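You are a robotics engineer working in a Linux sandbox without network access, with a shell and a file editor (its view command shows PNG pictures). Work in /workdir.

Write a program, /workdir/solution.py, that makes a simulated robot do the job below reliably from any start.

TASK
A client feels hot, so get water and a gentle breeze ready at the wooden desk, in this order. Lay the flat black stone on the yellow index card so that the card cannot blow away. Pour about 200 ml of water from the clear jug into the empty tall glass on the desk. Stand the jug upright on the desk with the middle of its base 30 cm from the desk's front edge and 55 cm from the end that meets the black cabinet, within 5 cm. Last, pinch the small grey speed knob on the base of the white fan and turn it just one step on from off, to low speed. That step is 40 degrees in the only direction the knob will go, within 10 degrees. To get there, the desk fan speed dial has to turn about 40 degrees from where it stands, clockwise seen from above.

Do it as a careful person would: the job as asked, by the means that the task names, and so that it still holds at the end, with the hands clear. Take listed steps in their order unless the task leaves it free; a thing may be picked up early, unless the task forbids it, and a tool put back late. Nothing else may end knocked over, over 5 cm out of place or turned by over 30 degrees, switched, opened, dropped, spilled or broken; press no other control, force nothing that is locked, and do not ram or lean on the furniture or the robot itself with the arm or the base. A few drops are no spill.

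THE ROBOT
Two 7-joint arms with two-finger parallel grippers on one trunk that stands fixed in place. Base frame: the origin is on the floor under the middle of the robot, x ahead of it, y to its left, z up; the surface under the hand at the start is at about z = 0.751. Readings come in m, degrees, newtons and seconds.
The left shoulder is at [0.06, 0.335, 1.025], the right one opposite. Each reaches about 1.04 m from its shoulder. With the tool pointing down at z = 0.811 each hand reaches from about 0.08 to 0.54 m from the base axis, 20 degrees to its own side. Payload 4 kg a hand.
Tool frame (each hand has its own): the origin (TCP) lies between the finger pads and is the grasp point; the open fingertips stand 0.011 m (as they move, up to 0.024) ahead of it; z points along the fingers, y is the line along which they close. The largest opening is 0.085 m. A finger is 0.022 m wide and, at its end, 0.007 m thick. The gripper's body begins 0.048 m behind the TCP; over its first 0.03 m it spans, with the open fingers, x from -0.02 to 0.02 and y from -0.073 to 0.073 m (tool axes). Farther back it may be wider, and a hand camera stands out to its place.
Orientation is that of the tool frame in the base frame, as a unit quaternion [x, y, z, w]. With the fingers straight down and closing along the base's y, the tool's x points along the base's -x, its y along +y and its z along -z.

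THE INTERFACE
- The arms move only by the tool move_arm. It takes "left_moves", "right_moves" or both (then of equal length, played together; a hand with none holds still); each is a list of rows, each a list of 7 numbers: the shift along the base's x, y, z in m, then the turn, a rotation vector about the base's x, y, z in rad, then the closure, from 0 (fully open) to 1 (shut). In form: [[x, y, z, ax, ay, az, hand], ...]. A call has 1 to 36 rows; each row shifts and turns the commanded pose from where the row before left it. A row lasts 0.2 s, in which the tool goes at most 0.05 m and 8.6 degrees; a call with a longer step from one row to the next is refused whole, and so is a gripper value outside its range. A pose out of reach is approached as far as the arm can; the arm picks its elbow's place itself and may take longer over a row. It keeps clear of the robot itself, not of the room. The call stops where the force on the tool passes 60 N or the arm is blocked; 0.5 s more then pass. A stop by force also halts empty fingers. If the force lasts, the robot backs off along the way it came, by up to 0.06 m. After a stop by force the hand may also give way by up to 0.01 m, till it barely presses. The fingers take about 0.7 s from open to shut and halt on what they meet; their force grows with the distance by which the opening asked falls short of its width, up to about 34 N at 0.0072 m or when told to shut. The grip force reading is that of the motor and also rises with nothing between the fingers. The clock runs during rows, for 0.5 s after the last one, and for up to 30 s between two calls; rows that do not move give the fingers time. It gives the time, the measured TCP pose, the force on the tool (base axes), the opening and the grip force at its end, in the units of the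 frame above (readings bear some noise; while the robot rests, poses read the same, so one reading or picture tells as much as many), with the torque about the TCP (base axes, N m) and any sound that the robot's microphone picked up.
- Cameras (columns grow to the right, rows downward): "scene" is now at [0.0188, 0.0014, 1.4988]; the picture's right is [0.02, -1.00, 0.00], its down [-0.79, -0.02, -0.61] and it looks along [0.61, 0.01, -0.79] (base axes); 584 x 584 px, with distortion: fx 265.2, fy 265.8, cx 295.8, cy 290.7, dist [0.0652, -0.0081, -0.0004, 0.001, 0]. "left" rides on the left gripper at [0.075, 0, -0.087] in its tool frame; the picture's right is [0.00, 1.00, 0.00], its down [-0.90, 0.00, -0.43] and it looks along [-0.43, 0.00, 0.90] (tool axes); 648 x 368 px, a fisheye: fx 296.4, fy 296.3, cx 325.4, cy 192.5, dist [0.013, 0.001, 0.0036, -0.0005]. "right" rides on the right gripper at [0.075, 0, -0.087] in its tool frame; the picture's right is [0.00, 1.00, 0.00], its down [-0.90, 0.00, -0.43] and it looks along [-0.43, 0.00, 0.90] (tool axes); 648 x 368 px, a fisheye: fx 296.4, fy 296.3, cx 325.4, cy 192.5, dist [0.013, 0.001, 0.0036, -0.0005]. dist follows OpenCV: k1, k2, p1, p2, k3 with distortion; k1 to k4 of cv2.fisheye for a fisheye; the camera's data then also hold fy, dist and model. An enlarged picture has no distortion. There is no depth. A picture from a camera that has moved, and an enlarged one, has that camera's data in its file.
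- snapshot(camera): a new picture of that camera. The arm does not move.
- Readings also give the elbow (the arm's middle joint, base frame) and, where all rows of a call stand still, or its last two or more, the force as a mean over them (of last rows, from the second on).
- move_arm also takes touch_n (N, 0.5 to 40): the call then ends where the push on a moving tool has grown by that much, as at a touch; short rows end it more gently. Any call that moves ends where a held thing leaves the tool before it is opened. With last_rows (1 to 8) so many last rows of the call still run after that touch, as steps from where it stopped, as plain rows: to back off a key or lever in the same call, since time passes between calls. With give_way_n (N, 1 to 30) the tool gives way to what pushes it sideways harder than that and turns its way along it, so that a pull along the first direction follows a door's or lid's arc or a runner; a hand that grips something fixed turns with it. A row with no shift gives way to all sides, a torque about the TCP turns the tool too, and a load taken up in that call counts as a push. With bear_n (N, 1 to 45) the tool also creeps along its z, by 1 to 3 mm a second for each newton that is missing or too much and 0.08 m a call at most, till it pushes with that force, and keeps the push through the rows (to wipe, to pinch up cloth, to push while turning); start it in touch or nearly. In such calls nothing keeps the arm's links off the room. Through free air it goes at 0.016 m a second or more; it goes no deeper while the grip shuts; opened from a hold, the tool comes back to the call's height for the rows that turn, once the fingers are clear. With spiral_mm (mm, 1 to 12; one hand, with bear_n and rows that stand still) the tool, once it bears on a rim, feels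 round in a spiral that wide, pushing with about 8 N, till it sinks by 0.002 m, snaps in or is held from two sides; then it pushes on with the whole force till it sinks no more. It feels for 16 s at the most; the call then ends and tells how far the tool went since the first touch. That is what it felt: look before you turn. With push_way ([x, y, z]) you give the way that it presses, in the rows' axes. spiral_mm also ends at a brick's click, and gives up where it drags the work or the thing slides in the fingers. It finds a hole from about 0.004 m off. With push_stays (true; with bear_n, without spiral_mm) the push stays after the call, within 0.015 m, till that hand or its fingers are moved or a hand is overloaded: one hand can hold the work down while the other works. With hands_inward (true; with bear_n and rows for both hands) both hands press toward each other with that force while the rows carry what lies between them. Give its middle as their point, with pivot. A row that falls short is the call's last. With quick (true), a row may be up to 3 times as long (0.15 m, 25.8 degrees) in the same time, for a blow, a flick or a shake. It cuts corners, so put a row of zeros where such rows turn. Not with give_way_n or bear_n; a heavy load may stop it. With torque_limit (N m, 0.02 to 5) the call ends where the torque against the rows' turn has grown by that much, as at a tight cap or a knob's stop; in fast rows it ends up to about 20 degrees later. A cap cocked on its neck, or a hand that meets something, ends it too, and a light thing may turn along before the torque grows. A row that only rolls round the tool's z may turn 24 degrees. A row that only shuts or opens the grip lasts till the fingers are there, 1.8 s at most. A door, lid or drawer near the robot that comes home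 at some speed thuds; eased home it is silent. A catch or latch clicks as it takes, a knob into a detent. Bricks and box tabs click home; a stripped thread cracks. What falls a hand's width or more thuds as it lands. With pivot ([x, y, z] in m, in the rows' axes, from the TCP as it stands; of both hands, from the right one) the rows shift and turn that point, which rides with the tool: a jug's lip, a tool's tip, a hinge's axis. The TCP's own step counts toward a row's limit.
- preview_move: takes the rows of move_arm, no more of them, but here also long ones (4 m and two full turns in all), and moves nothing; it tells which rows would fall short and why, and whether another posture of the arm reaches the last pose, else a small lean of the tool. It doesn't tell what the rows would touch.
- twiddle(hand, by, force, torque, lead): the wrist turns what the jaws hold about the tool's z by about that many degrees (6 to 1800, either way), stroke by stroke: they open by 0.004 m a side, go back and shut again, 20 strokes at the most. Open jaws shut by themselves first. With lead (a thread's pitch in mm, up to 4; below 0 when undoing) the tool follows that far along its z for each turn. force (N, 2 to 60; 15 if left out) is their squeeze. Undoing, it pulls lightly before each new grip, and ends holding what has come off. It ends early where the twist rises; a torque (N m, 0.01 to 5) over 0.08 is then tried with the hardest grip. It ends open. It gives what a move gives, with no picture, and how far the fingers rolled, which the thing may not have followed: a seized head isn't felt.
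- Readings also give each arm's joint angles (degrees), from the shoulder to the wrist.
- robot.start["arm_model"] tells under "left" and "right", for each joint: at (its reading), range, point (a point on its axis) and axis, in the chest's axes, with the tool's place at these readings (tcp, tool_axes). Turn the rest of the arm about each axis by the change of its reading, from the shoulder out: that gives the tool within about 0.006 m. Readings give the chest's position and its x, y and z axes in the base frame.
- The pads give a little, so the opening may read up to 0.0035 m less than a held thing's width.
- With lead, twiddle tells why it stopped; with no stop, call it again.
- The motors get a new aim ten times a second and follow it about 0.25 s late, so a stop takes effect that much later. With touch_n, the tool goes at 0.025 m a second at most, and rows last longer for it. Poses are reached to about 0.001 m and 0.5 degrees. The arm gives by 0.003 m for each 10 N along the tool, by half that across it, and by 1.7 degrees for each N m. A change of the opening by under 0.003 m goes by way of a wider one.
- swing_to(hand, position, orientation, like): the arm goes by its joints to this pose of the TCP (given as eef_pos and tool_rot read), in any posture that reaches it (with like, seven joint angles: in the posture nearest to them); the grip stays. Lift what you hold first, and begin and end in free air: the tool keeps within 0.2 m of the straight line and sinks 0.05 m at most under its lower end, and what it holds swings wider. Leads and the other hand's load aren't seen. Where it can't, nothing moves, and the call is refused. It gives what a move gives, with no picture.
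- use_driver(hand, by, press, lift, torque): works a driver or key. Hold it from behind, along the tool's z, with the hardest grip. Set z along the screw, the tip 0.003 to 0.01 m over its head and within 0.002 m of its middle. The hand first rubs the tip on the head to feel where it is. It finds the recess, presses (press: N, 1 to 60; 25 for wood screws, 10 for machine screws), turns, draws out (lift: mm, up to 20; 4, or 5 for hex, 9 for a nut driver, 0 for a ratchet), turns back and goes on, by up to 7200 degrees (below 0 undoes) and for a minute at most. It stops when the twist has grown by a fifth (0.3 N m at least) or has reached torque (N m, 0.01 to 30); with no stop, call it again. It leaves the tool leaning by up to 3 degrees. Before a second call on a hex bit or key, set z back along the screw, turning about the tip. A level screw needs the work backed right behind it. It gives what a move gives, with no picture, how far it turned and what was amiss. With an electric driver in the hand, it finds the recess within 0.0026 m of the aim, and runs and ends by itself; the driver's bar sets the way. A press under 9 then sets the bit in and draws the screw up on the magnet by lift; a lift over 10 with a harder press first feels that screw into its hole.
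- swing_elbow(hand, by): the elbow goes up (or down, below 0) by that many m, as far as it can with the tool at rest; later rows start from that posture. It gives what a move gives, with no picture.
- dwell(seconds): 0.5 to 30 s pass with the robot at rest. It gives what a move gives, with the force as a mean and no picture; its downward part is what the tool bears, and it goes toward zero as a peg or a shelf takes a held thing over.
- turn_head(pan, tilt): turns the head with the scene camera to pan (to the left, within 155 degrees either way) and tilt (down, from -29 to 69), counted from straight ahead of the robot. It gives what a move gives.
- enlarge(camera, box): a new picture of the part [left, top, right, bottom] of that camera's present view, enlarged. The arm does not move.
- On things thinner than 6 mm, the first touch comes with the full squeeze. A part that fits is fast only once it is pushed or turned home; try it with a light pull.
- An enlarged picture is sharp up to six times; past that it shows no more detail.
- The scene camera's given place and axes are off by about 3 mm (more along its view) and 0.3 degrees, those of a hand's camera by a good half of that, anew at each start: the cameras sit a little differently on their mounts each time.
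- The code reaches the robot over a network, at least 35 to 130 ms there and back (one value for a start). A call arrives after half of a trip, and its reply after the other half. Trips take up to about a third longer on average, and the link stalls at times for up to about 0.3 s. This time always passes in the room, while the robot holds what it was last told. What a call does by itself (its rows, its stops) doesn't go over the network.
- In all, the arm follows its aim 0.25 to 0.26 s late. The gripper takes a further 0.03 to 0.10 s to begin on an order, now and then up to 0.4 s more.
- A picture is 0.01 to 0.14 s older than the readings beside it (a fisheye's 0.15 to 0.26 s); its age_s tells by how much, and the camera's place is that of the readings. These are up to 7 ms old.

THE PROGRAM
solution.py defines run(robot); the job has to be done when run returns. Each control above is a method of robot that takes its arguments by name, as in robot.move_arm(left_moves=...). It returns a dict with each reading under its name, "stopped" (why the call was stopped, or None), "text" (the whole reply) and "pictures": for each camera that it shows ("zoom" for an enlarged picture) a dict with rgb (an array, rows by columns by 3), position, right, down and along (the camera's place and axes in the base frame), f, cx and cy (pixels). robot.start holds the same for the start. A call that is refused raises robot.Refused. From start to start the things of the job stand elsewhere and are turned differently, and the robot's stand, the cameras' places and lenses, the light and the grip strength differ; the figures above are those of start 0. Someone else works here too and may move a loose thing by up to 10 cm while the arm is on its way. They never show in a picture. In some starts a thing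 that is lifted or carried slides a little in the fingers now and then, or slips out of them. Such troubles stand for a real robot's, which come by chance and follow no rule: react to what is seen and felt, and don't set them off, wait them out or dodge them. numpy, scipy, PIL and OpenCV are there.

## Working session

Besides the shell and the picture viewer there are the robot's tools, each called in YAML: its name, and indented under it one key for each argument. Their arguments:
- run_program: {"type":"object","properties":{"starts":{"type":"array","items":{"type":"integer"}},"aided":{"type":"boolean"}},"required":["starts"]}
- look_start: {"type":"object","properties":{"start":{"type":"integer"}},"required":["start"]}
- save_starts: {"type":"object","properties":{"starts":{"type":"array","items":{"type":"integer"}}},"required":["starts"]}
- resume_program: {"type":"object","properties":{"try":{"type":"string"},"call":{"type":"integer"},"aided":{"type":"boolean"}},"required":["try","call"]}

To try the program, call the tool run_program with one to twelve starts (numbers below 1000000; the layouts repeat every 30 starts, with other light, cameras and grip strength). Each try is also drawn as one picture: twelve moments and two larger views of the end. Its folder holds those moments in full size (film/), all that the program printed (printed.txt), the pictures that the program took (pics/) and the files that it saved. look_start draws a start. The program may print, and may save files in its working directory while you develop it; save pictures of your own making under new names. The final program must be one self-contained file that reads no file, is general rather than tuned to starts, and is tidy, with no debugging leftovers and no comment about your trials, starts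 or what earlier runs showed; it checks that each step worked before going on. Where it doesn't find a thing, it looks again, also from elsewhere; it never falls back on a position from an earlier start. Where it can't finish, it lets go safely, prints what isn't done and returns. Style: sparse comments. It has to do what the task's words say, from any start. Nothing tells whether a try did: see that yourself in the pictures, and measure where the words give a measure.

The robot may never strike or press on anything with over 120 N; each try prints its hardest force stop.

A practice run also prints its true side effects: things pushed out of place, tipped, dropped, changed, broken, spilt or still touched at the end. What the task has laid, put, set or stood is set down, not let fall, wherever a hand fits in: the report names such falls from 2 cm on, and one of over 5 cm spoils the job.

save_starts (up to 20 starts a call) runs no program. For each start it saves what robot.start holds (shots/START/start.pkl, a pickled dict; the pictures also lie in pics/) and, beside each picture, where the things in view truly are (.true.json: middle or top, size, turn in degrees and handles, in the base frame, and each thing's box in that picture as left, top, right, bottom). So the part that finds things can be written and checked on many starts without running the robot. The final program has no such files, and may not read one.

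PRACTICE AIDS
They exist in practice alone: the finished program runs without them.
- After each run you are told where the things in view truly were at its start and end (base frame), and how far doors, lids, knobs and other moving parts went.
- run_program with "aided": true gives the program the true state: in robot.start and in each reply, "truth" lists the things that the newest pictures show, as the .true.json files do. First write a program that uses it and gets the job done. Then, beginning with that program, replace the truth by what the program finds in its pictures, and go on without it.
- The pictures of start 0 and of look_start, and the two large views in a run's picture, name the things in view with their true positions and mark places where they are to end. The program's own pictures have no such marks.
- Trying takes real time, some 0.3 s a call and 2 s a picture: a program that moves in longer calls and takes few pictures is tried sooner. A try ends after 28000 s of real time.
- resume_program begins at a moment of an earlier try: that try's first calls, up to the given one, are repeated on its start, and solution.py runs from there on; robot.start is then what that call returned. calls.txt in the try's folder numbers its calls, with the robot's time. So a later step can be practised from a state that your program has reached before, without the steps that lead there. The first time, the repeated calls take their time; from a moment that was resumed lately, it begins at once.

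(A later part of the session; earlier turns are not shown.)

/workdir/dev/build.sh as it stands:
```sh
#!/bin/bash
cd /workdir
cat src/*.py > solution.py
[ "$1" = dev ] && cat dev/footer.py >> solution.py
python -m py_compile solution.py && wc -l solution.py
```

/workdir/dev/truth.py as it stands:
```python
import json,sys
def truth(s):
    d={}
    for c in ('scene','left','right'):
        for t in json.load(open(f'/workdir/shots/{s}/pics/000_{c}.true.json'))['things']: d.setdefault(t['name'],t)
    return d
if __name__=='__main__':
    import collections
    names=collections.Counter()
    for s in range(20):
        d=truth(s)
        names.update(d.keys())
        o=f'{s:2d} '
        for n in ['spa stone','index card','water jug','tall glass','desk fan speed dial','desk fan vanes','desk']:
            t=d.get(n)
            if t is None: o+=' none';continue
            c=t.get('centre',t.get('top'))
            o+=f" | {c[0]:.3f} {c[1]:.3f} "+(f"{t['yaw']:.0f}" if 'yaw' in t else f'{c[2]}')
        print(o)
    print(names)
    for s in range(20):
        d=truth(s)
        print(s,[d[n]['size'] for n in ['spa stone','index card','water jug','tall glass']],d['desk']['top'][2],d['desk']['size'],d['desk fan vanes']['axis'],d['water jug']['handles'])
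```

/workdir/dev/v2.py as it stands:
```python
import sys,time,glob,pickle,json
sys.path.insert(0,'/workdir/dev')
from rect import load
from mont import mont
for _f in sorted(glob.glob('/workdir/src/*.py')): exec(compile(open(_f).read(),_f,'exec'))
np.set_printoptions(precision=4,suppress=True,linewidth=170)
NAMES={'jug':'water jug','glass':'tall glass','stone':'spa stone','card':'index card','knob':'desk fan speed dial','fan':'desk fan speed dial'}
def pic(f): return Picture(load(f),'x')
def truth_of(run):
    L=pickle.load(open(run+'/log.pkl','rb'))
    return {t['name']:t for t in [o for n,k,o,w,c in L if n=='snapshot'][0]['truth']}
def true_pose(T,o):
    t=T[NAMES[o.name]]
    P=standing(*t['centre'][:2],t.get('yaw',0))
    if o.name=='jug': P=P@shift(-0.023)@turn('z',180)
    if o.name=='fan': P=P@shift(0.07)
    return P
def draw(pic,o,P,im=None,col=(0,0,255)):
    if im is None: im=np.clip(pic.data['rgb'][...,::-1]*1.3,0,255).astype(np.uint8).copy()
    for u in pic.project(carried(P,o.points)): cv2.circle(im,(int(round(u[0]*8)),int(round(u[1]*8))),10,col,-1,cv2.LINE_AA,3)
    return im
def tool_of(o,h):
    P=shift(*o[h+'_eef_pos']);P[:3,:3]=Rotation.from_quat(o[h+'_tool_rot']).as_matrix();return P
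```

```bash
cd /workdir/dev; (timeout 1500 python mock.py 17/5 17/6 17/7 3/5 3/6 13/5 13/6 4/5 4/6 6/5 6/6 19/5 19/6 1/5 11/5 14/5 18/5 2/5 > /tmp/m1.txt 2>&1 &) ; timeout 1500 python mock.py 17/8 17/9 3/7 3/8 13/7 13/8 4/7 6/7 19/7 0/5 5/5 7/5 8/5 9/5 10/5 12/5 15/5 16/5 > /tmp/m2.txt 2>&1; sleep 45
```

```text
Still running in the background as job /tmp/bash_jobs.1000/3e1154d644ef (pid 6325).
```

```bash
cat /tmp/m1.txt /tmp/m2.txt | grep -v "^Poured\|^All done" | sed 's/ worst.*//; s/ q \[.*//; s/  */ /g' | cut -c1-170 | uniq
```

```text
17/5 stone[ 0.3 -0.02]52 card[ 0.52 -0.01]-64 jug[0.92 0.08]-96 glass[ 0.37 -0.15]65
 move the jug 2.02 price 1.33 [ 0. 0.24 0. 0.42 0. 0.67 0. -0. ] rise=0.00 height=0.04 [-0.15 -0.06] [0.65 0.05] -120
 slide:0.2 lay:0.3 set:0.2 move:2.0 set:0.6 pour:0.2 pour:0.1 set:0.0 reach:0.2 | ml 193 goal 0.017 card 0.074 stone 0.114 [-0. 0.]
17/6 stone[0.4 0.01]28 card[0.58 0.07]-168 jug[0.82 0.06]-41 glass[ 0.45 -0.17]-145
 slide:0.2 lay:0.3 set:0.2 move:1.5 set:0.6 pour:0.2 pour:0.1 set:0.1 reach:0.2 | ml 193 goal 0.033 card 0.052 stone 0.113 [-16. -0.]
17/7 stone[0.31 0.01]163 card[ 0.54 -0.02]-4 jug[0.89 0.09]-120 glass[ 0.44 -0.2 ]99
 lay:0.3 set:0.2 move:1.3 set:0.4 pour:0.2 pour:0.1 set:0.4 reach:0.2 | ml 193 goal 0.033 card 0.063 stone 0.102 [-8. 0.]
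3/5 stone[0.41 0.24]51 card[0.52 0. ]-66 jug[0.62 0.19]-125 glass[ 0.34 -0.26]177
 slide:0.2 lay:0.3 set:0.2 pour:0.6 pour:0.5 set:0.1 reach:0.2 | ml 193 goal 0.022 card 0.050 stone 0.129 [16. -0.]
3/6 stone[0.39 0.26]-16 card[ 0.49 -0. ]33 jug[0.65 0.12]-18 glass[ 0.34 -0.26]50
 slide:0.2 lay:0.3 set:0.2 move:1.0 set:0.8 pour:0.6 pour:0.5 set:0.2 reach:0.2 | ml 193 goal 0.022 card 0.059 stone 0.115 [-8. -0.]
13/5 stone[0.49 0.26]79 card[0.57 0.13]149 jug[0.77 0.1 ]132 glass[0.27 0.02]-79
 lay:0.3 set:0.2 move:1.1 set:0.6 pour:0.2 pour:0.1 set:0.1 reach:0.2 | ml 193 goal 0.005 card 0.071 stone 0.110 [0. 0.]
13/6 stone[0.4 0.23]-27 card[0.48 0.06]42 jug[0.72 0.13]166 glass[0.32 0.06]138
 slide:0.2 lay:0.4 set:0.3 move:0.6 set:0.4 pour:0.2 pour:0.1 set:0.3 reach:0.2 | ml 193 goal 0.037 card 0.059 stone 0.101 [-0. -0.]
4/5 stone[0.38 0.3 ]92 card[0.62 0.01]58 jug[0.85 0.01]34 glass[ 0.43 -0.28]164
 move the jug 2.12 price 1.7 [0. 0. 0. 0.41 0. 0.3 0. 0.4 ] rise=0.00 height=0.04 [-0.09 0.08] [0.54 0.18] -40
 lay:0.3 set:0.2 move:2.1 set:1.5 pour:0.7 pour:0.4 set:0.1 reach:0.3 | ml 193 goal 0.018 card 0.070 stone 0.135 [-0. -0.]
4/6 stone[0.39 0.25]177 card[0.62 0.01]-44 jug[0.87 0.01]-177 glass[ 0.37 -0.28]-70
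 move the jug 1.6 price 1.04 [0. 0. 0. 0.42 0. 0.34 0.18 0.5 ] rise=0.00 height=0.04 [-0.13 0.05] [0.54 0.18] -160
 lay:0.3 set:0.2 move:1.6 set:0.8 pour:0.3 pour:0.2 set:0.1 reach:0.2 | ml 193 goal 0.009 card 0.064 stone 0.126 [-0. -0.]
6/5 stone[ 0.36 -0.02]18 card[ 0.66 -0.01]59 jug[0.9 0.05]-15 glass[ 0.36 -0.23]15
 move the jug 1.78 price 1.5 [ 0. 0. 0. 0.41 0. 0.29 0.18 -0. ] rise=0.00 height=0.04 [-0.14 0.05] [0.59 0.17] -40
 lay:0.3 set:0.2 move:1.8 set:0.5 pour:0.3 pour:0.2 set:0.1 reach:0.2 | ml 193 goal 0.005 card 0.077 stone 0.115 [-0. -0.]
6/6 stone[ 0.35 -0.04]4 card[0.6 0.06]-18 jug[0.91 0.01]-164 glass[ 0.34 -0.19]-74
 slide:0.2 lay:0.3 set:0.2 move:1.5 set:0.6 pour:0.2 pour:0.1 set:0.0 reach:0.2 | ml 193 goal 0.022 card 0.053 stone 0.119 [16. 0.]
19/5 stone[0.47 0.08]-118 card[ 0.59 -0.04]162 jug[ 0.79 -0.02]159 glass[ 0.31 -0.09]-104
 slide:0.2 lay:0.3 set:0.2 move:1.0 set:0.4 pour:0.2 pour:0.1 set:0.1 reach:0.2 | ml 193 goal 0.022 card 0.049 stone 0.118 [-8. 0.]
19/6 stone[0.49 0.09]-127 card[ 0.58 -0.13]41 jug[0.78 0.02]-122 glass[ 0.32 -0.08]-14
 lay:0.3 set:0.2 move:0.9 set:0.3 pour:0.2 pour:0.1 set:0.1 reach:0.2 | ml 193 goal 0.005 card 0.073 stone 0.126 [ 0. -0.]
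1/5 stone[0.37 0.16]-107 card[0.59 0.27]136 jug[0.9 0.13]-125 glass[ 0.46 -0.09]126
 lay:0.3 set:0.2 move:1.1 set:0.3 pour:0.2 pour:0.1 set:0.1 reach:0.2 | ml 193 goal 0.005 card 0.116 stone 0.176 [-0. -0.]
11/5 stone[0.41 0.3 ]42 card[0.63 0.17]15 jug[0.9 0.02]165 glass[ 0.43 -0.18]123
 lay:0.3 set:0.2 move:1.3 set:0.5 pour:0.3 pour:0.1 set:0.0 reach:0.2 | ml 193 goal 0.005 card 0.074 stone 0.144 [ 0. -0.]
14/5 stone[0.37 0.23]95 card[0.58 0.09]37 jug[0.88 0.05]128 glass[ 0.4 -0.36]20
 move the jug 2.5 price 1.95 [0. 0. 0. 0.42 0. 0.37 0.32 0.36] rise=0.00 height=0.04 [-0.13 -0.05] [ 0.47 -0. ] 160
 set the jug down 1.69 price 1.37 [0. 0.01 0. 0.13 0. 0.21 0.25 0.45] rise=0.00 height=0.04 [ 0.47 -0. ] 160
 slide:0.2 lay:0.3 set:0.2 move:2.5 set:1.7 pour:1.2 pour:0.6 set:0.2 reach:0.2 | ml 193 goal 0.011 card 0.060 stone 0.134 [0. 0.]
18/5 stone[0.38 0.03]10 card[0.66 0.14]-134 jug[0.89 0.03]-87 glass[ 0.46 -0.23]57
 move the jug 1.68 price 1.36 [ 0. 0. 0. 0.41 0. 0.38 0. -0. ] rise=0.00 height=0.04 [-0.15 0. ] [ 0.71 -0.01] -120
 lay:0.3 set:0.2 move:1.7 set:0.4 pour:0.2 pour:0.1 set:0.0 reach:0.3 | ml 193 goal 0.005 card 0.076 stone 0.140 [ 0. -0.]
2/5 stone[0.37 0.03]-18 card[0.73 0.22]132 jug[ 0.74 -0.06]113 glass[ 0.32 -0.08]39
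 lay:0.7 set:0.4 move:1.0 set:0.4 pour:0.3 pour:0.1 set:0.1 reach:0.2 | ml 193 goal 0.005 card 0.243 stone 0.287 [8. 0.]
17/8 stone[ 0.35 -0.02]45 card[0.57 0. ]-66 jug[0.91 0.09]-14 glass[ 0.45 -0.22]-33
 move the jug 1.81 price 1.48 [ 0. 0. 0. 0.41 0. 0.41 0. -0. ] rise=0.00 height=0.04 [-0.15 0.05] [0.71 0.05] -60
 slide:0.2 lay:0.3 set:0.2 move:1.8 set:0.6 pour:0.3 pour:0.2 set:0.2 reach:0.2 | ml 193 goal 0.020 card 0.049 stone 0.129 [16. 0.]
17/9 stone[0.37 0.04]-6 card[0.59 0.04]39 jug[0.85 0.1 ]-82 glass[ 0.41 -0.23]-115
 move the jug 2.2 price 1.32 [0. 0. 0. 0.41 0. 0.3 0. 0.79] rise=0.00 height=0.04 [-0.08 -0.03] [0.59 0.17] -140
 slide:0.2 lay:0.3 set:0.2 move:2.2 set:0.6 pour:0.3 pour:0.1 set:0.1 reach:0.2 | ml 193 goal 0.020 card 0.054 stone 0.110 [16. -0.]
3/7 stone[0.38 0.21]-48 card[0.49 0.03]-179 jug[0.64 0.17]64 glass[ 0.26 -0.25]-71
 slide:0.2 lay:0.3 set:0.2 move:0.9 set:0.7 pour:0.4 pour:0.3 set:0.5 reach:0.2 | ml 193 goal 0.033 card 0.049 stone 0.099 [24. 0.]
3/8 stone[0.41 0.3 ]-123 card[0.41 0.04]-71 jug[0.64 0.16]-102 glass[ 0.29 -0.24]-16
 lay:0.3 set:0.2 move:0.7 set:0.5 pour:0.4 pour:0.3 set:0.1 reach:0.2 | ml 193 goal 0.017 card 0.062 stone 0.105 [-8. 0.]
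13/7 stone[0.41 0.29]-54 card[0.56 0.08]180 jug[0.77 0.05]46 glass[0.27 0.08]-126
 slide:0.2 lay:0.3 set:0.2 move:1.5 set:0.7 pour:0.3 pour:0.1 set:0.1 reach:0.2 | ml 193 goal 0.018 card 0.062 stone 0.138 [-8. 0.]
13/8 stone[0.4 0.29]117 card[0.47 0.04]57 jug[0.74 0.07]144 glass[0.25 0.02]-86
 slide:0.2 lay:0.3 set:0.2 move:0.7 set:0.4 pour:0.2 pour:0.1 set:0.2 reach:0.2 | ml 193 goal 0.027 card 0.053 stone 0.104 [-16. -0.]
4/7 stone[0.34 0.27]-73 card[0.59 0.03]-73 jug[0.86 0.02]17 glass[ 0.4 -0.34]162
 move the jug 2.63 price 2.4 [ 0. 0. 0. 0.41 0. 0.25 0. -0. ] rise=0.00 height=0.04 [-0.16 0.06] [0.6 0.24] -40
 lay:0.4 set:0.2 move:2.6 set:1.4 pour:1.1 pour:0.6 set:0.1 reach:0.2 | ml 193 goal 0.008 card 0.069 stone 0.108 [ 0. -0.]
6/7 stone[ 0.4 -0.02]113 card[0.57 0.07]-113 jug[0.86 0.05]5 glass[ 0.33 -0.23]-154
 move the jug 1.76 price 1.56 [ 0. 0. 0. 0.42 0. 0.18 0. -0. ] rise=0.00 height=0.04 [-0.11 0.04] [0.71 0.23] -60
 slide:0.2 lay:0.2 set:0.2 move:1.8 set:0.6 pour:0.3 pour:0.2 set:0.1 reach:0.2 | ml 193 goal 0.022 card 0.029 stone 0.117 [-24. 0.]
19/7 stone[0.52 0.1 ]140 card[ 0.58 -0.06]117 jug[ 0.83 -0.01]59 glass[0.31 0.01]-138
 slide:0.2 lay:0.3 set:0.2 move:1.2 set:0.7 pour:0.2 pour:0.1 set:0.1 reach:0.2 | ml 193 goal 0.022 card 0.066 stone 0.138 [-8. -0.]
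0/5 stone[0.27 0.38]-23 card[0.62 0.23]143 jug[0.83 0.09]52 glass[0.28 0.02]116
 move the jug 1.76 price 1.49 [ 0. 0. 0. 0.43 0. 0.28 0. -0. ] rise=0.00 height=0.04 [-0.11 0.04] [ 0.6 -0.01] -60
 lay:0.6 set:0.2 move:1.8 set:0.9 pour:0.7 pour:0.3 set:0.1 reach:0.2 | ml 193 goal 0.005 card 0.180 stone 0.219 [0. 0.]
5/5 stone[0.39 0.08]-74 card[0.56 0.3 ]55 jug[0.77 0.08]110 glass[ 0.36 -0.19]171
 lay:0.3 set:0.2 move:0.8 set:0.7 pour:0.2 pour:0.1 set:0.1 reach:0.2 | ml 193 goal 0.005 card 0.191 stone 0.264 [-0. -0.]
7/5 stone[ 0.46 -0.06]118 card[0.47 0.24]159 jug[0.68 0.04]35 glass[ 0.33 -0.35]-140
 lay:0.3 set:0.2 move:1.5 set:1.2 pour:0.9 pour:0.4 set:0.3 reach:0.2 | ml 193 goal 0.005 card 0.136 stone 0.197 [-0. 0.]
8/5 stone[0.28 0.24]107 card[0.53 0.19]-150 jug[0.78 0.01]11 glass[ 0.35 -0. ]-31
 lay:0.6 set:0.2 move:1.6 set:0.7 pour:0.5 pour:0.3 set:0.1 reach:0.2 | ml 193 goal 0.025 card 0.052 stone 0.118 [-8. -0.]
9/5 stone[0.42 0.3 ]108 card[0.64 0.26]-69 jug[0.69 0.02]-118 glass[0.35 0. ]-38
 lay:0.3 set:0.2 pour:0.2 pour:0.1 set:0.1 reach:0.2 | ml 193 goal 0.005 card 0.160 stone 0.232 [-0. 0.]
10/5 stone[0.26 0.15]-38 card[0.62 0.18]164 jug[ 0.74 -0.01]-106 glass[ 0.25 -0.27]-176
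 lay:0.5 set:0.2 pour:0.7 pour:0.2 set:0.1 reach:0.2 | ml 193 goal 0.005 card 0.121 stone 0.175 [-0. -0.]
12/5 stone[0.36 0.38]-82 card[0.63 0.27]140 jug[ 0.57 -0.03]-87 glass[ 0.43 -0.37]-139
 move the jug 1.76 price 1.54 [ 0. 0. 0. 0.44 0. 0.15 0. -0. ] rise=0.00 height=0.04 [0. 0.] [0.6 0.05] -140
 lay:0.4 set:0.3 move:1.8 set:1.6 pour:1.4 pour:0.9 set:0.5 reach:0.3 | ml 193 goal 0.005 card 0.208 stone 0.250 [-0. -0.]
15/5 stone[0.36 0.25]79 card[0.71 0.15]-49 jug[ 0.71 -0.05]163 glass[ 0.47 -0.29]121
 lay:0.3 set:0.2 move:1.0 set:0.6 pour:0.3 pour:0.2 set:0.1 reach:0.3 | ml 193 goal 0.005 card 0.177 stone 0.216 [0. 0.]
16/5 stone[0.28 0.13]-25 card[0.63 0.25]-164 jug[0.81 0.05]-171 glass[ 0.28 -0.19]-81
 lay:0.3 set:0.2 move:1.0 set:0.5 pour:0.3 pour:0.3 set:0.1 reach:0.2 | ml 193 goal 0.005 card 0.162 stone 0.234 [-0. -0.]
```

```bash
cd /workdir; rm -rf src_v5; cp -r src src_v5; bash dev/build.sh dev; python -c "
import random
random.seed(6)
print([57317]+[30*random.randrange(10,33000)+l for l in (17,3,13,14,18,2,8,0,5,9,10)])"
```

```text
1249 solution.py
[57317, 158717, 953913, 514663, 72704, 1188, 286502, 924848, 733950, 628235, 43329, 536440]
```

run_program:
  starts: [57317,158717,953913,514663,72704,1188,286502,924848,733950,628235,43329,536440]
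  aided: true

```text
start 57317: the program ran to its end; ended at 500 s after 221 calls; force stops 0; side effects: none; picture: runs/015_start57317/film.png
truly, at the start (base frame, m): spa stone middle [0.361, -0.004, 0.761], turned 177.0 degrees; index card middle [0.545, 0.022, 0.752], turned -111.0 degrees; water jug middle [0.887, 0.069, 0.856], turned -79.0 degrees; tall glass middle [0.411, -0.213, 0.83], turned -83.0 degrees; desk top [0.77, 0.297, 0.751], turned -90.0 degrees; desk fan speed dial middle [0.815, -0.26, 0.798], turned to 0.0 degrees (shut 0.0, open 120.0); tissue middle [0.61, -0.335, 0.805]
truly, at the end (base frame, m): spa stone middle [0.522, -0.04, 0.763], turned 172.0 degrees; index card middle [0.534, -0.019, 0.753], turned -112.0 degrees; water jug middle [0.577, 0.072, 0.857], turned -6.0 degrees; tall glass middle [0.411, -0.213, 0.83], turned -83.0 degrees; desk top [0.77, 0.297, 0.751], turned -90.0 degrees; desk fan speed dial middle [0.815, -0.26, 0.798], turned to 44.0 degrees (shut 0.0, open 120.0)
truly, parts that move: desk fan speed dial turns from 0 (shut) to 120 (open) degrees: 0 at the start, 0 to 44 on the way, 44 at the end; metronome weight slides from -30 (shut) to 28 (open) mm: -0 at the start, -0 to -0 on the way, -0 at the end; metronome catch slides from 0 (shut) to 28 (open) mm: 28 at the start, 28 to 28 on the way, 28 at the end; metronome rod turns from -34 (shut) to 34 (open) degrees: -0 at the start, -0 to -0 on the way, -0 at the end; winding key turns from 0 (shut) to 360 (open) degrees: 0 at the start, 0 to 0 on the way, 0 at the end; desk fan vanes turns from 0 (shut) to 180 (open) degrees: 0 at the start, 0 to 18354.9 on the way, 18354.9 at the end; dial turns from 0 (shut) to 355 (open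) degrees: 0 at the start, 0 to 0 on the way, 0 at the end; rating slider slides from 0 (shut) to 200 (open) mm: 140 at the start, 140 to 140 on the way, 140 at the end
Poured about 207 ml.
All done.
cpu 76.779107908 clock 499.2

start 158717: the program ran to its end; ended at 465 s after 206 calls; force stops 0; side effects: none; picture: runs/015_start158717/film.png
truly, at the start (base frame, m): spa stone middle [0.361, -0.004, 0.761], turned 177.0 degrees; index card middle [0.545, 0.022, 0.752], turned -111.0 degrees; water jug middle [0.887, 0.069, 0.856], turned -79.0 degrees; tall glass middle [0.411, -0.213, 0.83], turned -83.0 degrees; desk top [0.77, 0.297, 0.751], turned -90.0 degrees; desk fan speed dial middle [0.815, -0.26, 0.798], turned to 0.0 degrees (shut 0.0, open 120.0); tissue middle [0.61, -0.335, 0.805]; open tissue box middle [0.605, -0.335, 0.786], turned -87.0 degrees; glass coaster middle [0.59, -0.15, 0.755], turned -90.0 degrees
truly, at the end (base frame, m): spa stone middle [0.527, -0.039, 0.763], turned 177.0 degrees; index card middle [0.535, -0.016, 0.753], turned -110.0 degrees; water jug middle [0.579, 0.085, 0.857], turned 18.0 degrees; tall glass middle [0.411, -0.213, 0.83], turned -83.0 degrees; desk top [0.77, 0.297, 0.751], turned -90.0 degrees; desk fan speed dial middle [0.815, -0.26, 0.798], turned to 42.2 degrees (shut 0.0, open 120.0)
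truly, parts that move: desk fan speed dial turns from 0 (shut) to 120 (open) degrees: 0 at the start, 0 to 42.2 on the way, 42.2 at the end; metronome weight slides from -30 (shut) to 28 (open) mm: -0 at the start, -0 to -0 on the way, -0 at the end; metronome catch slides from 0 (shut) to 28 (open) mm: 28 at the start, 28 to 28 on the way, 28 at the end; metronome rod turns from -34 (shut) to 34 (open) degrees: -0 at the start, -0 to -0 on the way, -0 at the end; winding key turns from 0 (shut) to 360 (open) degrees: 0 at the start, 0 to 0 on the way, 0 at the end; desk fan vanes turns from 0 (shut) to 180 (open) degrees: 0 at the start, 0 to 20454.2 on the way, 20454.2 at the end; dial turns from 0 (shut) to 355 (open) degrees: 0 at the start, 0 to 0 on the way, 0 at the end; rating slider slides from 0 (shut) to 200 (open) mm: 140 at the start, 140 to 140 on the way, 140 at the end
Poured about 206 ml.
All done.
cpu 79.6699763 clock 464.6

start 953913: the program ran to its end; ended at 511 s after 220 calls; force stops 0; side effects: none; picture: runs/015_start953913/film.png
truly, at the start (base frame, m): spa stone middle [0.399, 0.259, 0.761], turned 55.0 degrees; index card middle [0.463, 0.053, 0.752], turned -179.0 degrees; water jug middle [0.617, 0.12, 0.856], turned -87.0 degrees; tall glass middle [0.301, -0.241, 0.83], turned -180.0 degrees; desk top [0.72, 0.297, 0.751], turned -90.0 degrees; desk fan speed dial middle [0.765, -0.26, 0.798], turned to 0.0 degrees (shut 0.0, open 120.0); metronome weight middle [0.782, 0.27, 0.898], slid to -0.0 (shut -0.03, open 0.028)
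truly, at the end (base frame, m): spa stone middle [0.405, 0.051, 0.763], turned 94.0 degrees; index card middle [0.423, 0.052, 0.753], turned -178.0 degrees; water jug middle [0.539, 0.053, 0.857], turned 40.0 degrees; tall glass middle [0.301, -0.241, 0.83], turned -180.0 degrees; desk top [0.72, 0.297, 0.751], turned -90.0 degrees; desk fan speed dial middle [0.765, -0.26, 0.798], turned to 42.5 degrees (shut 0.0, open 120.0)
truly, parts that move: desk fan speed dial turns from 0 (shut) to 120 (open) degrees: 0 at the start, 0 to 42.5 on the way, 42.5 at the end; metronome weight slides from -30 (shut) to 28 (open) mm: -0 at the start, -0 to -0 on the way, -0 at the end; metronome catch slides from 0 (shut) to 28 (open) mm: 28 at the start, 28 to 28 on the way, 28 at the end; metronome rod turns from -34 (shut) to 34 (open) degrees: -0 at the start, -0 to -0 on the way, -0 at the end; winding key turns from 0 (shut) to 360 (open) degrees: 0 at the start, 0 to 0 on the way, 0 at the end; rating slider slides from 0 (shut) to 200 (open) mm: 140 at the start, 140 to 140 on the way, 140 at the end; dial turns from 0 (shut) to 355 (open) degrees: 0 at the start, 0 to 0 on the way, 0 at the end; desk fan vanes turns from 0 (shut) to 180 (open) degrees: 0 at the start, 0 to 18481.3 on the way, 18481.3 at the end
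Poured about 187 ml.
All done.
cpu 75.469661932 clock 510.5

start 514663: the program ran to its end; ended at 602 s after 247 calls; force stops 0; side effects: none; picture: runs/015_start514663/film.png
truly, at the start (base frame, m): spa stone middle [0.452, 0.289, 0.761], turned -117.0 degrees; index card middle [0.524, 0.091, 0.752], turned 7.0 degrees; water jug middle [0.708, 0.089, 0.856], turned -132.0 degrees; tall glass middle [0.271, 0.044, 0.83], turned -132.0 degrees; desk top [0.72, 0.297, 0.751], turned -90.0 degrees; desk fan speed dial middle [0.765, -0.26, 0.798], turned to 0.0 degrees (shut 0.0, open 120.0); tissue middle [0.56, -0.335, 0.805]; glass coaster middle [0.54, -0.15, 0.755], turned -90.0 degrees; desk fan vanes middle [0.793, -0.26, 1.016], turned to 0.0 degrees (shut 0.0, open 180.0); open tissue box middle [0.555, -0.335, 0.786], turned -87.0 degrees
truly, at the end (base frame, m): spa stone middle [0.539, 0.129, 0.763], turned 175.0 degrees; index card middle [0.533, 0.127, 0.752], turned 4.0 degrees; water jug middle [0.534, 0.03, 0.856], turned -2.0 degrees; tall glass middle [0.271, 0.044, 0.83], turned -132.0 degrees; desk top [0.72, 0.297, 0.751], turned -90.0 degrees; desk fan speed dial middle [0.765, -0.26, 0.798], turned to 43.0 degrees (shut 0.0, open 120.0)
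truly, parts that move: desk fan speed dial turns from 0 (shut) to 120 (open) degrees: 0 at the start, 0 to 43.1 on the way, 43 at the end; desk fan vanes turns from 0 (shut) to 180 (open) degrees: 0 at the start, 0 to 21035.9 on the way, 21035.9 at the end; metronome weight slides from -30 (shut) to 28 (open) mm: -0 at the start, -0 to -0 on the way, -0 at the end; metronome catch slides from 0 (shut) to 28 (open) mm: 28 at the start, 28 to 28 on the way, 28 at the end; metronome rod turns from -34 (shut) to 34 (open) degrees: -0 at the start, -0 to -0 on the way, -0 at the end; winding key turns from 0 (shut) to 360 (open) degrees: 0 at the start, 0 to 0 on the way, 0 at the end; rating slider slides from 0 (shut) to 200 (open) mm: 140 at the start, 140 to 140 on the way, 140 at the end; dial turns from 0 (shut) to 355 (open) degrees: 0 at the start, 0 to 0 on the way, 0 at the end
Trouble: the jug does not hang in the fingers.
Poured about 204 ml.
All done.
cpu 105.251640872 clock 601.6

start 72704: the program ran to its end; ended at 436 s after 182 calls; force stops 0; side effects: none; picture: runs/015_start72704/film.png
truly, at the start (base frame, m): spa stone middle [0.354, 0.199, 0.761], turned 71.0 degrees; index card middle [0.637, 0.088, 0.752], turned -10.0 degrees; water jug middle [0.89, 0.042, 0.856], turned 105.0 degrees; tall glass middle [0.374, -0.317, 0.83], turned -132.0 degrees; desk top [0.77, 0.247, 0.751], turned -90.0 degrees; desk fan speed dial middle [0.815, -0.31, 0.798], turned to 0.0 degrees (shut 0.0, open 120.0)
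truly, at the end (base frame, m): spa stone middle [0.636, 0.088, 0.763], turned 101.0 degrees; index card middle [0.637, 0.088, 0.752], turned -10.0 degrees; water jug middle [0.567, 0.012, 0.856], turned 40.0 degrees; tall glass middle [0.374, -0.317, 0.83], turned -132.0 degrees; desk top [0.77, 0.247, 0.751], turned -90.0 degrees; desk fan speed dial middle [0.815, -0.31, 0.798], turned to 42.5 degrees (shut 0.0, open 120.0)
truly, parts that move: desk fan speed dial turns from 0 (shut) to 120 (open) degrees: 0 at the start, 0 to 42.5 on the way, 42.5 at the end; rating slider slides from 0 (shut) to 200 (open) mm: 140 at the start, 140 to 140 on the way, 140 at the end; metronome catch slides from 0 (shut) to 28 (open) mm: 28 at the start, 28 to 28 on the way, 28 at the end; metronome rod turns from -34 (shut) to 34 (open) degrees: -0 at the start, -0 to -0 on the way, -0 at the end; winding key turns from 0 (shut) to 360 (open) degrees: 0 at the start, 0 to 0 on the way, 0 at the end; dial turns from 0 (shut) to 355 (open) degrees: 0 at the start, 0 to 0 on the way, 0 at the end; desk fan vanes turns from 0 (shut) to 180 (open) degrees: 0 at the start, 0 to 20631.2 on the way, 20631.2 at the end; metronome weight slides from -30 (shut) to 28 (open) mm: -0 at the start, -0 to -0 on the way, -0 at the end
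Poured about 202 ml.
All done.
cpu 69.143319357 clock 435.7

start 1188: the program ran to its end; ended at 469 s after 195 calls; force stops 0; side effects: none; picture: runs/015_start1188/film.png
truly, at the start (base frame, m): spa stone middle [0.344, -0.015, 0.761], turned 125.0 degrees; index card middle [0.656, 0.082, 0.752], turned -119.0 degrees; water jug middle [0.844, 0.048, 0.856], turned -154.0 degrees; tall glass middle [0.474, -0.244, 0.83], turned -173.0 degrees; desk top [0.77, 0.297, 0.751], turned -90.0 degrees; desk fan speed dial middle [0.815, -0.26, 0.798], turned to 0.0 degrees (shut 0.0, open 120.0)
truly, at the end (base frame, m): spa stone middle [0.659, 0.092, 0.763], turned -86.0 degrees; index card middle [0.656, 0.082, 0.752], turned -119.0 degrees; water jug middle [0.551, 0.084, 0.856], turned 39.0 degrees; tall glass middle [0.474, -0.244, 0.83], turned -173.0 degrees; desk top [0.77, 0.297, 0.751], turned -90.0 degrees; desk fan speed dial middle [0.815, -0.26, 0.798], turned to 42.5 degrees (shut 0.0, open 120.0)
truly, parts that move: desk fan speed dial turns from 0 (shut) to 120 (open) degrees: 0 at the start, 0 to 42.5 on the way, 42.5 at the end; metronome catch slides from 0 (shut) to 28 (open) mm: 28 at the start, 28 to 28 on the way, 28 at the end; metronome rod turns from -34 (shut) to 34 (open) degrees: -0 at the start, -0 to -0 on the way, -0 at the end; metronome weight slides from -30 (shut) to 28 (open) mm: -0 at the start, -0 to -0 on the way, -0 at the end; winding key turns from 0 (shut) to 360 (open) degrees: 0 at the start, 0 to 0 on the way, 0 at the end; rating slider slides from 0 (shut) to 200 (open) mm: 140 at the start, 140 to 140 on the way, 140 at the end; dial turns from 0 (shut) to 355 (open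) degrees: 0 at the start, 0 to 0 on the way, 0 at the end; desk fan vanes turns from 0 (shut) to 180 (open) degrees: 0 at the start, 0 to 20378.3 on the way, 20378.3 at the end
Poured about 206 ml.
All done.
cpu 73.916766366 clock 468.8

start 286502: the program ran to its end; ended at 444 s after 185 calls; force stops 0; side effects: none; picture: runs/015_start286502/film.png
truly, at the start (base frame, m): spa stone middle [0.38, 0.057, 0.761], turned 10.0 degrees; index card middle [0.726, 0.174, 0.752], turned -83.0 degrees; water jug middle [0.764, -0.047, 0.856], turned -179.0 degrees; tall glass middle [0.293, -0.137, 0.83], turned -34.0 degrees; desk top [0.77, 0.247, 0.751], turned -90.0 degrees; desk fan speed dial middle [0.815, -0.31, 0.798], turned to 0.0 degrees (shut 0.0, open 120.0)
truly, at the end (base frame, m): spa stone middle [0.727, 0.174, 0.763], turned 46.0 degrees; index card middle [0.726, 0.174, 0.752], turned -83.0 degrees; water jug middle [0.574, -0.001, 0.856], turned 18.0 degrees; tall glass middle [0.293, -0.137, 0.83], turned -34.0 degrees; desk top [0.77, 0.247, 0.751], turned -90.0 degrees; desk fan speed dial middle [0.815, -0.31, 0.798], turned to 42.8 degrees (shut 0.0, open 120.0)
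truly, parts that move: desk fan speed dial turns from 0 (shut) to 120 (open) degrees: 0 at the start, 0 to 42.8 on the way, 42.8 at the end; rating slider slides from 0 (shut) to 200 (open) mm: 140 at the start, 140 to 140 on the way, 140 at the end; metronome catch slides from 0 (shut) to 28 (open) mm: 28 at the start, 28 to 28 on the way, 28 at the end; metronome rod turns from -34 (shut) to 34 (open) degrees: -0 at the start, -0 to -0 on the way, -0 at the end; metronome weight slides from -30 (shut) to 28 (open) mm: -0 at the start, -0 to -0 on the way, -0 at the end; winding key turns from 0 (shut) to 360 (open) degrees: 0 at the start, 0 to 0 on the way, 0 at the end; dial turns from 0 (shut) to 355 (open) degrees: 0 at the start, 0 to 0 on the way, 0 at the end; desk fan vanes turns from 0 (shut) to 180 (open) degrees: 0 at the start, 0 to 19240.1 on the way, 19240.1 at the end
Poured about 192 ml.
All done.
cpu 68.653763185 clock 443.9

start 924848: the program ran to its end; ended at 473 s after 196 calls; force stops 0; side effects: none; picture: runs/015_start924848/film.png
truly, at the start (base frame, m): spa stone middle [0.329, 0.258, 0.761], turned -39.0 degrees; index card middle [0.553, 0.237, 0.752], turned 158.0 degrees; water jug middle [0.815, 0.053, 0.856], turned 102.0 degrees; tall glass middle [0.299, 0.009, 0.83], turned 78.0 degrees; desk top [0.72, 0.347, 0.751], turned -90.0 degrees; desk fan speed dial middle [0.765, -0.21, 0.798], turned to 0.0 degrees (shut 0.0, open 120.0); tissue middle [0.56, -0.285, 0.805]
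truly, at the end (base frame, m): spa stone middle [0.552, 0.237, 0.763], turned 52.0 degrees; index card middle [0.553, 0.237, 0.752], turned 158.0 degrees; water jug middle [0.523, 0.098, 0.856], turned -1.0 degrees; tall glass middle [0.299, 0.009, 0.83], turned 78.0 degrees; desk top [0.72, 0.347, 0.751], turned -90.0 degrees; desk fan speed dial middle [0.765, -0.21, 0.798], turned to 42.2 degrees (shut 0.0, open 120.0)
truly, parts that move: desk fan speed dial turns from 0 (shut) to 120 (open) degrees: 0 at the start, 0 to 42.2 on the way, 42.2 at the end; rating slider slides from 0 (shut) to 200 (open) mm: 140 at the start, 140 to 140 on the way, 140 at the end; metronome catch slides from 0 (shut) to 28 (open) mm: 28 at the start, 28 to 28 on the way, 28 at the end; metronome rod turns from -34 (shut) to 34 (open) degrees: -0 at the start, -0 to -0 on the way, -0 at the end; winding key turns from 0 (shut) to 360 (open) degrees: 0 at the start, 0 to 0 on the way, 0 at the end; dial turns from 0 (shut) to 355 (open) degrees: 0 at the start, 0 to 0 on the way, 0 at the end; metronome weight slides from -30 (shut) to 28 (open) mm: -0 at the start, -0 to -0 on the way, -0 at the end; desk fan vanes turns from 0 (shut) to 180 (open) degrees: 0 at the start, 0 to 19644.8 on the way, 19644.8 at the end
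Poured about 195 ml.
All done.
cpu 74.054846914 clock 472.7

start 733950: the program ran to its end; ended at 474 s after 202 calls; force stops 0; side effects: none; picture: runs/015_start733950/film.png
truly, at the start (base frame, m): spa stone middle [0.297, 0.341, 0.761], turned -54.0 degrees; index card middle [0.651, 0.24, 0.752], turned 118.0 degrees; water jug middle [0.797, 0.054, 0.856], turned 171.0 degrees; tall glass middle [0.293, 0.024, 0.83], turned 56.0 degrees; desk top [0.72, 0.297, 0.751], turned -90.0 degrees; desk fan speed dial middle [0.765, -0.26, 0.798], turned to 0.0 degrees (shut 0.0, open 120.0)
truly, at the end (base frame, m): spa stone middle [0.653, 0.239, 0.763], turned -155.0 degrees; index card middle [0.651, 0.24, 0.752], turned 119.0 degrees; water jug middle [0.516, 0.059, 0.856], turned 37.0 degrees; tall glass middle [0.293, 0.024, 0.83], turned 56.0 degrees; desk top [0.72, 0.297, 0.751], turned -90.0 degrees; desk fan speed dial middle [0.765, -0.26, 0.798], turned to 42.1 degrees (shut 0.0, open 120.0)
truly, parts that move: desk fan speed dial turns from 0 (shut) to 120 (open) degrees: 0 at the start, 0 to 42.1 on the way, 42.1 at the end; rating slider slides from 0 (shut) to 200 (open) mm: 140 at the start, 140 to 140 on the way, 140 at the end; red tapping pad slides from 0 (shut) to 6 (open) mm: -0 at the start, -0 to -0 on the way, -0 at the end; zero button slides from 0 (shut) to 6 (open) mm: -0 at the start, -0 to -0 on the way, -0 at the end; metronome catch slides from 0 (shut) to 28 (open) mm: 28 at the start, 28 to 28 on the way, 28 at the end; metronome rod turns from -34 (shut) to 34 (open) degrees: -0 at the start, -0 to -0 on the way, -0 at the end; metronome weight slides from -30 (shut) to 28 (open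) mm: -0 at the start, -0 to -0 on the way, -0 at the end; winding key turns from 0 (shut) to 360 (open) degrees: 0 at the start, 0 to 0 on the way, 0 at the end
Poured about 208 ml.
All done.
cpu 73.670495023 clock 474.0

start 628235: the program ran to its end; ended at 438 s after 188 calls; force stops 0; side effects: none; picture: runs/015_start628235/film.png
truly, at the start (base frame, m): spa stone middle [0.384, 0.115, 0.761], turned -50.0 degrees; index card middle [0.521, 0.303, 0.752], turned -24.0 degrees; water jug middle [0.827, 0.084, 0.856], turned -66.0 degrees; tall glass middle [0.336, -0.225, 0.83], turned 101.0 degrees; desk top [0.72, 0.297, 0.751], turned -90.0 degrees; desk fan speed dial middle [0.765, -0.26, 0.798], turned to 0.0 degrees (shut 0.0, open 120.0); metronome weight middle [0.782, 0.27, 0.898], slid to -0.0 (shut -0.03, open 0.028)
truly, at the end (base frame, m): spa stone middle [0.519, 0.301, 0.763], turned -69.0 degrees; index card middle [0.521, 0.303, 0.752], turned -24.0 degrees; water jug middle [0.522, 0.067, 0.856], turned 42.0 degrees; tall glass middle [0.336, -0.225, 0.83], turned 101.0 degrees; desk top [0.72, 0.297, 0.751], turned -90.0 degrees; desk fan speed dial middle [0.765, -0.26, 0.798], turned to 42.2 degrees (shut 0.0, open 120.0)
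truly, parts that move: desk fan speed dial turns from 0 (shut) to 120 (open) degrees: 0 at the start, 0 to 42.2 on the way, 42.2 at the end; metronome weight slides from -30 (shut) to 28 (open) mm: -0 at the start, -0 to -0 on the way, -0 at the end; rating slider slides from 0 (shut) to 200 (open) mm: 140 at the start, 140 to 140 on the way, 140 at the end; metronome catch slides from 0 (shut) to 28 (open) mm: 28 at the start, 28 to 28 on the way, 28 at the end; metronome rod turns from -34 (shut) to 34 (open) degrees: -0 at the start, -0 to -0 on the way, -0 at the end; winding key turns from 0 (shut) to 360 (open) degrees: 0 at the start, 0 to 0 on the way, 0 at the end; ink pad lid turns from 0 (shut) to 180 (open) degrees: 180 at the start, 180 to 180 on the way, 180 at the end; desk fan vanes turns from 0 (shut) to 180 (open) degrees: 0 at the start, 0 to 18607.8 on the way, 18607.8 at the end
Poured about 215 ml.
All done.
cpu 71.444663904 clock 438.0

start 43329: the program ran to its end; ended at 444 s after 199 calls; force stops 0; side effects: none; picture: runs/015_start43329/film.png
truly, at the start (base frame, m): spa stone middle [0.407, 0.276, 0.761], turned 65.0 degrees; index card middle [0.677, 0.222, 0.752], turned 146.0 degrees; water jug middle [0.758, 0.047, 0.856], turned -14.0 degrees; tall glass middle [0.315, 0.007, 0.83], turned 98.0 degrees; desk top [0.77, 0.297, 0.751], turned -90.0 degrees; desk fan speed dial middle [0.815, -0.26, 0.798], turned to 0.0 degrees (shut 0.0, open 120.0); glass coaster middle [0.59, -0.15, 0.755], turned -90.0 degrees; tissue middle [0.61, -0.335, 0.805]; open tissue box middle [0.605, -0.335, 0.786], turned -87.0 degrees; desk fan vanes middle [0.843, -0.26, 1.016], turned to 0.0 degrees (shut 0.0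, open 180.0)
truly, at the end (base frame, m): spa stone middle [0.673, 0.219, 0.763], turned 62.0 degrees; index card middle [0.677, 0.222, 0.752], turned 146.0 degrees; water jug middle [0.578, 0.045, 0.856], turned 2.0 degrees; tall glass middle [0.315, 0.007, 0.83], turned 98.0 degrees; desk top [0.77, 0.297, 0.751], turned -90.0 degrees; desk fan speed dial middle [0.815, -0.26, 0.798], turned to 42.4 degrees (shut 0.0, open 120.0)
truly, parts that move: desk fan speed dial turns from 0 (shut) to 120 (open) degrees: 0 at the start, 0 to 42.5 on the way, 42.4 at the end; desk fan vanes turns from 0 (shut) to 180 (open) degrees: 0 at the start, 0 to 18253.7 on the way, 18253.7 at the end; rating slider slides from 0 (shut) to 200 (open) mm: 140 at the start, 140 to 140 on the way, 140 at the end; metronome catch slides from 0 (shut) to 28 (open) mm: 28 at the start, 28 to 28 on the way, 28 at the end; metronome weight slides from -30 (shut) to 28 (open) mm: -0 at the start, -0 to -0 on the way, -0 at the end; metronome rod turns from -34 (shut) to 34 (open) degrees: -0 at the start, -0 to -0 on the way, -0 at the end; winding key turns from 0 (shut) to 360 (open) degrees: 0 at the start, 0 to 0 on the way, 0 at the end; dial turns from 0 (shut) to 355 (open) degrees: 0 at the start, 0 to 0 on the way, 0 at the end
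Poured about 201 ml.
All done.
cpu 69.56044448 clock 443.8

start 536440: the program ran to its end; ended at 446 s after 195 calls; force stops 0; side effects: none; picture: runs/015_start536440/film.png
truly, at the start (base frame, m): spa stone middle [0.295, 0.103, 0.761], turned -106.0 degrees; index card middle [0.629, 0.232, 0.752], turned 21.0 degrees; water jug middle [0.756, 0.001, 0.856], turned 0.0 degrees; tall glass middle [0.258, -0.212, 0.83], turned 161.0 degrees; desk top [0.72, 0.297, 0.751], turned -90.0 degrees; desk fan speed dial middle [0.765, -0.26, 0.798], turned to 0.0 degrees (shut 0.0, open 120.0); tissue middle [0.56, -0.335, 0.805]; desk fan vanes middle [0.793, -0.26, 1.016], turned to 0.0 degrees (shut 0.0, open 180.0); glass coaster middle [0.54, -0.15, 0.755], turned -90.0 degrees; open tissue box middle [0.555, -0.335, 0.786], turned -87.0 degrees
truly, at the end (base frame, m): spa stone middle [0.629, 0.23, 0.763], turned -66.0 degrees; index card middle [0.629, 0.232, 0.752], turned 21.0 degrees; water jug middle [0.524, 0.073, 0.856], turned 39.0 degrees; tall glass middle [0.258, -0.212, 0.83], turned 161.0 degrees; desk top [0.72, 0.297, 0.751], turned -90.0 degrees; desk fan speed dial middle [0.765, -0.26, 0.798], turned to 42.5 degrees (shut 0.0, open 120.0)
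truly, parts that move: desk fan speed dial turns from 0 (shut) to 120 (open) degrees: 0 at the start, 0 to 42.6 on the way, 42.5 at the end; desk fan vanes turns from 0 (shut) to 180 (open) degrees: 0 at the start, 0 to 18683.7 on the way, 18683.7 at the end; rating slider slides from 0 (shut) to 200 (open) mm: 140 at the start, 140 to 140 on the way, 140 at the end; metronome catch slides from 0 (shut) to 28 (open) mm: 28 at the start, 28 to 28 on the way, 28 at the end; metronome rod turns from -34 (shut) to 34 (open) degrees: -0 at the start, -0 to -0 on the way, -0 at the end; metronome weight slides from -30 (shut) to 28 (open) mm: -0 at the start, -0 to -0 on the way, -0 at the end; winding key turns from 0 (shut) to 360 (open) degrees: 0 at the start, 0 to 0 on the way, 0 at the end; dial turns from 0 (shut) to 355 (open) degrees: 0 at the start, 0 to 0 on the way, 0 at the end
Poured about 218 ml.
All done.
cpu 73.676630348 clock 445.5
```

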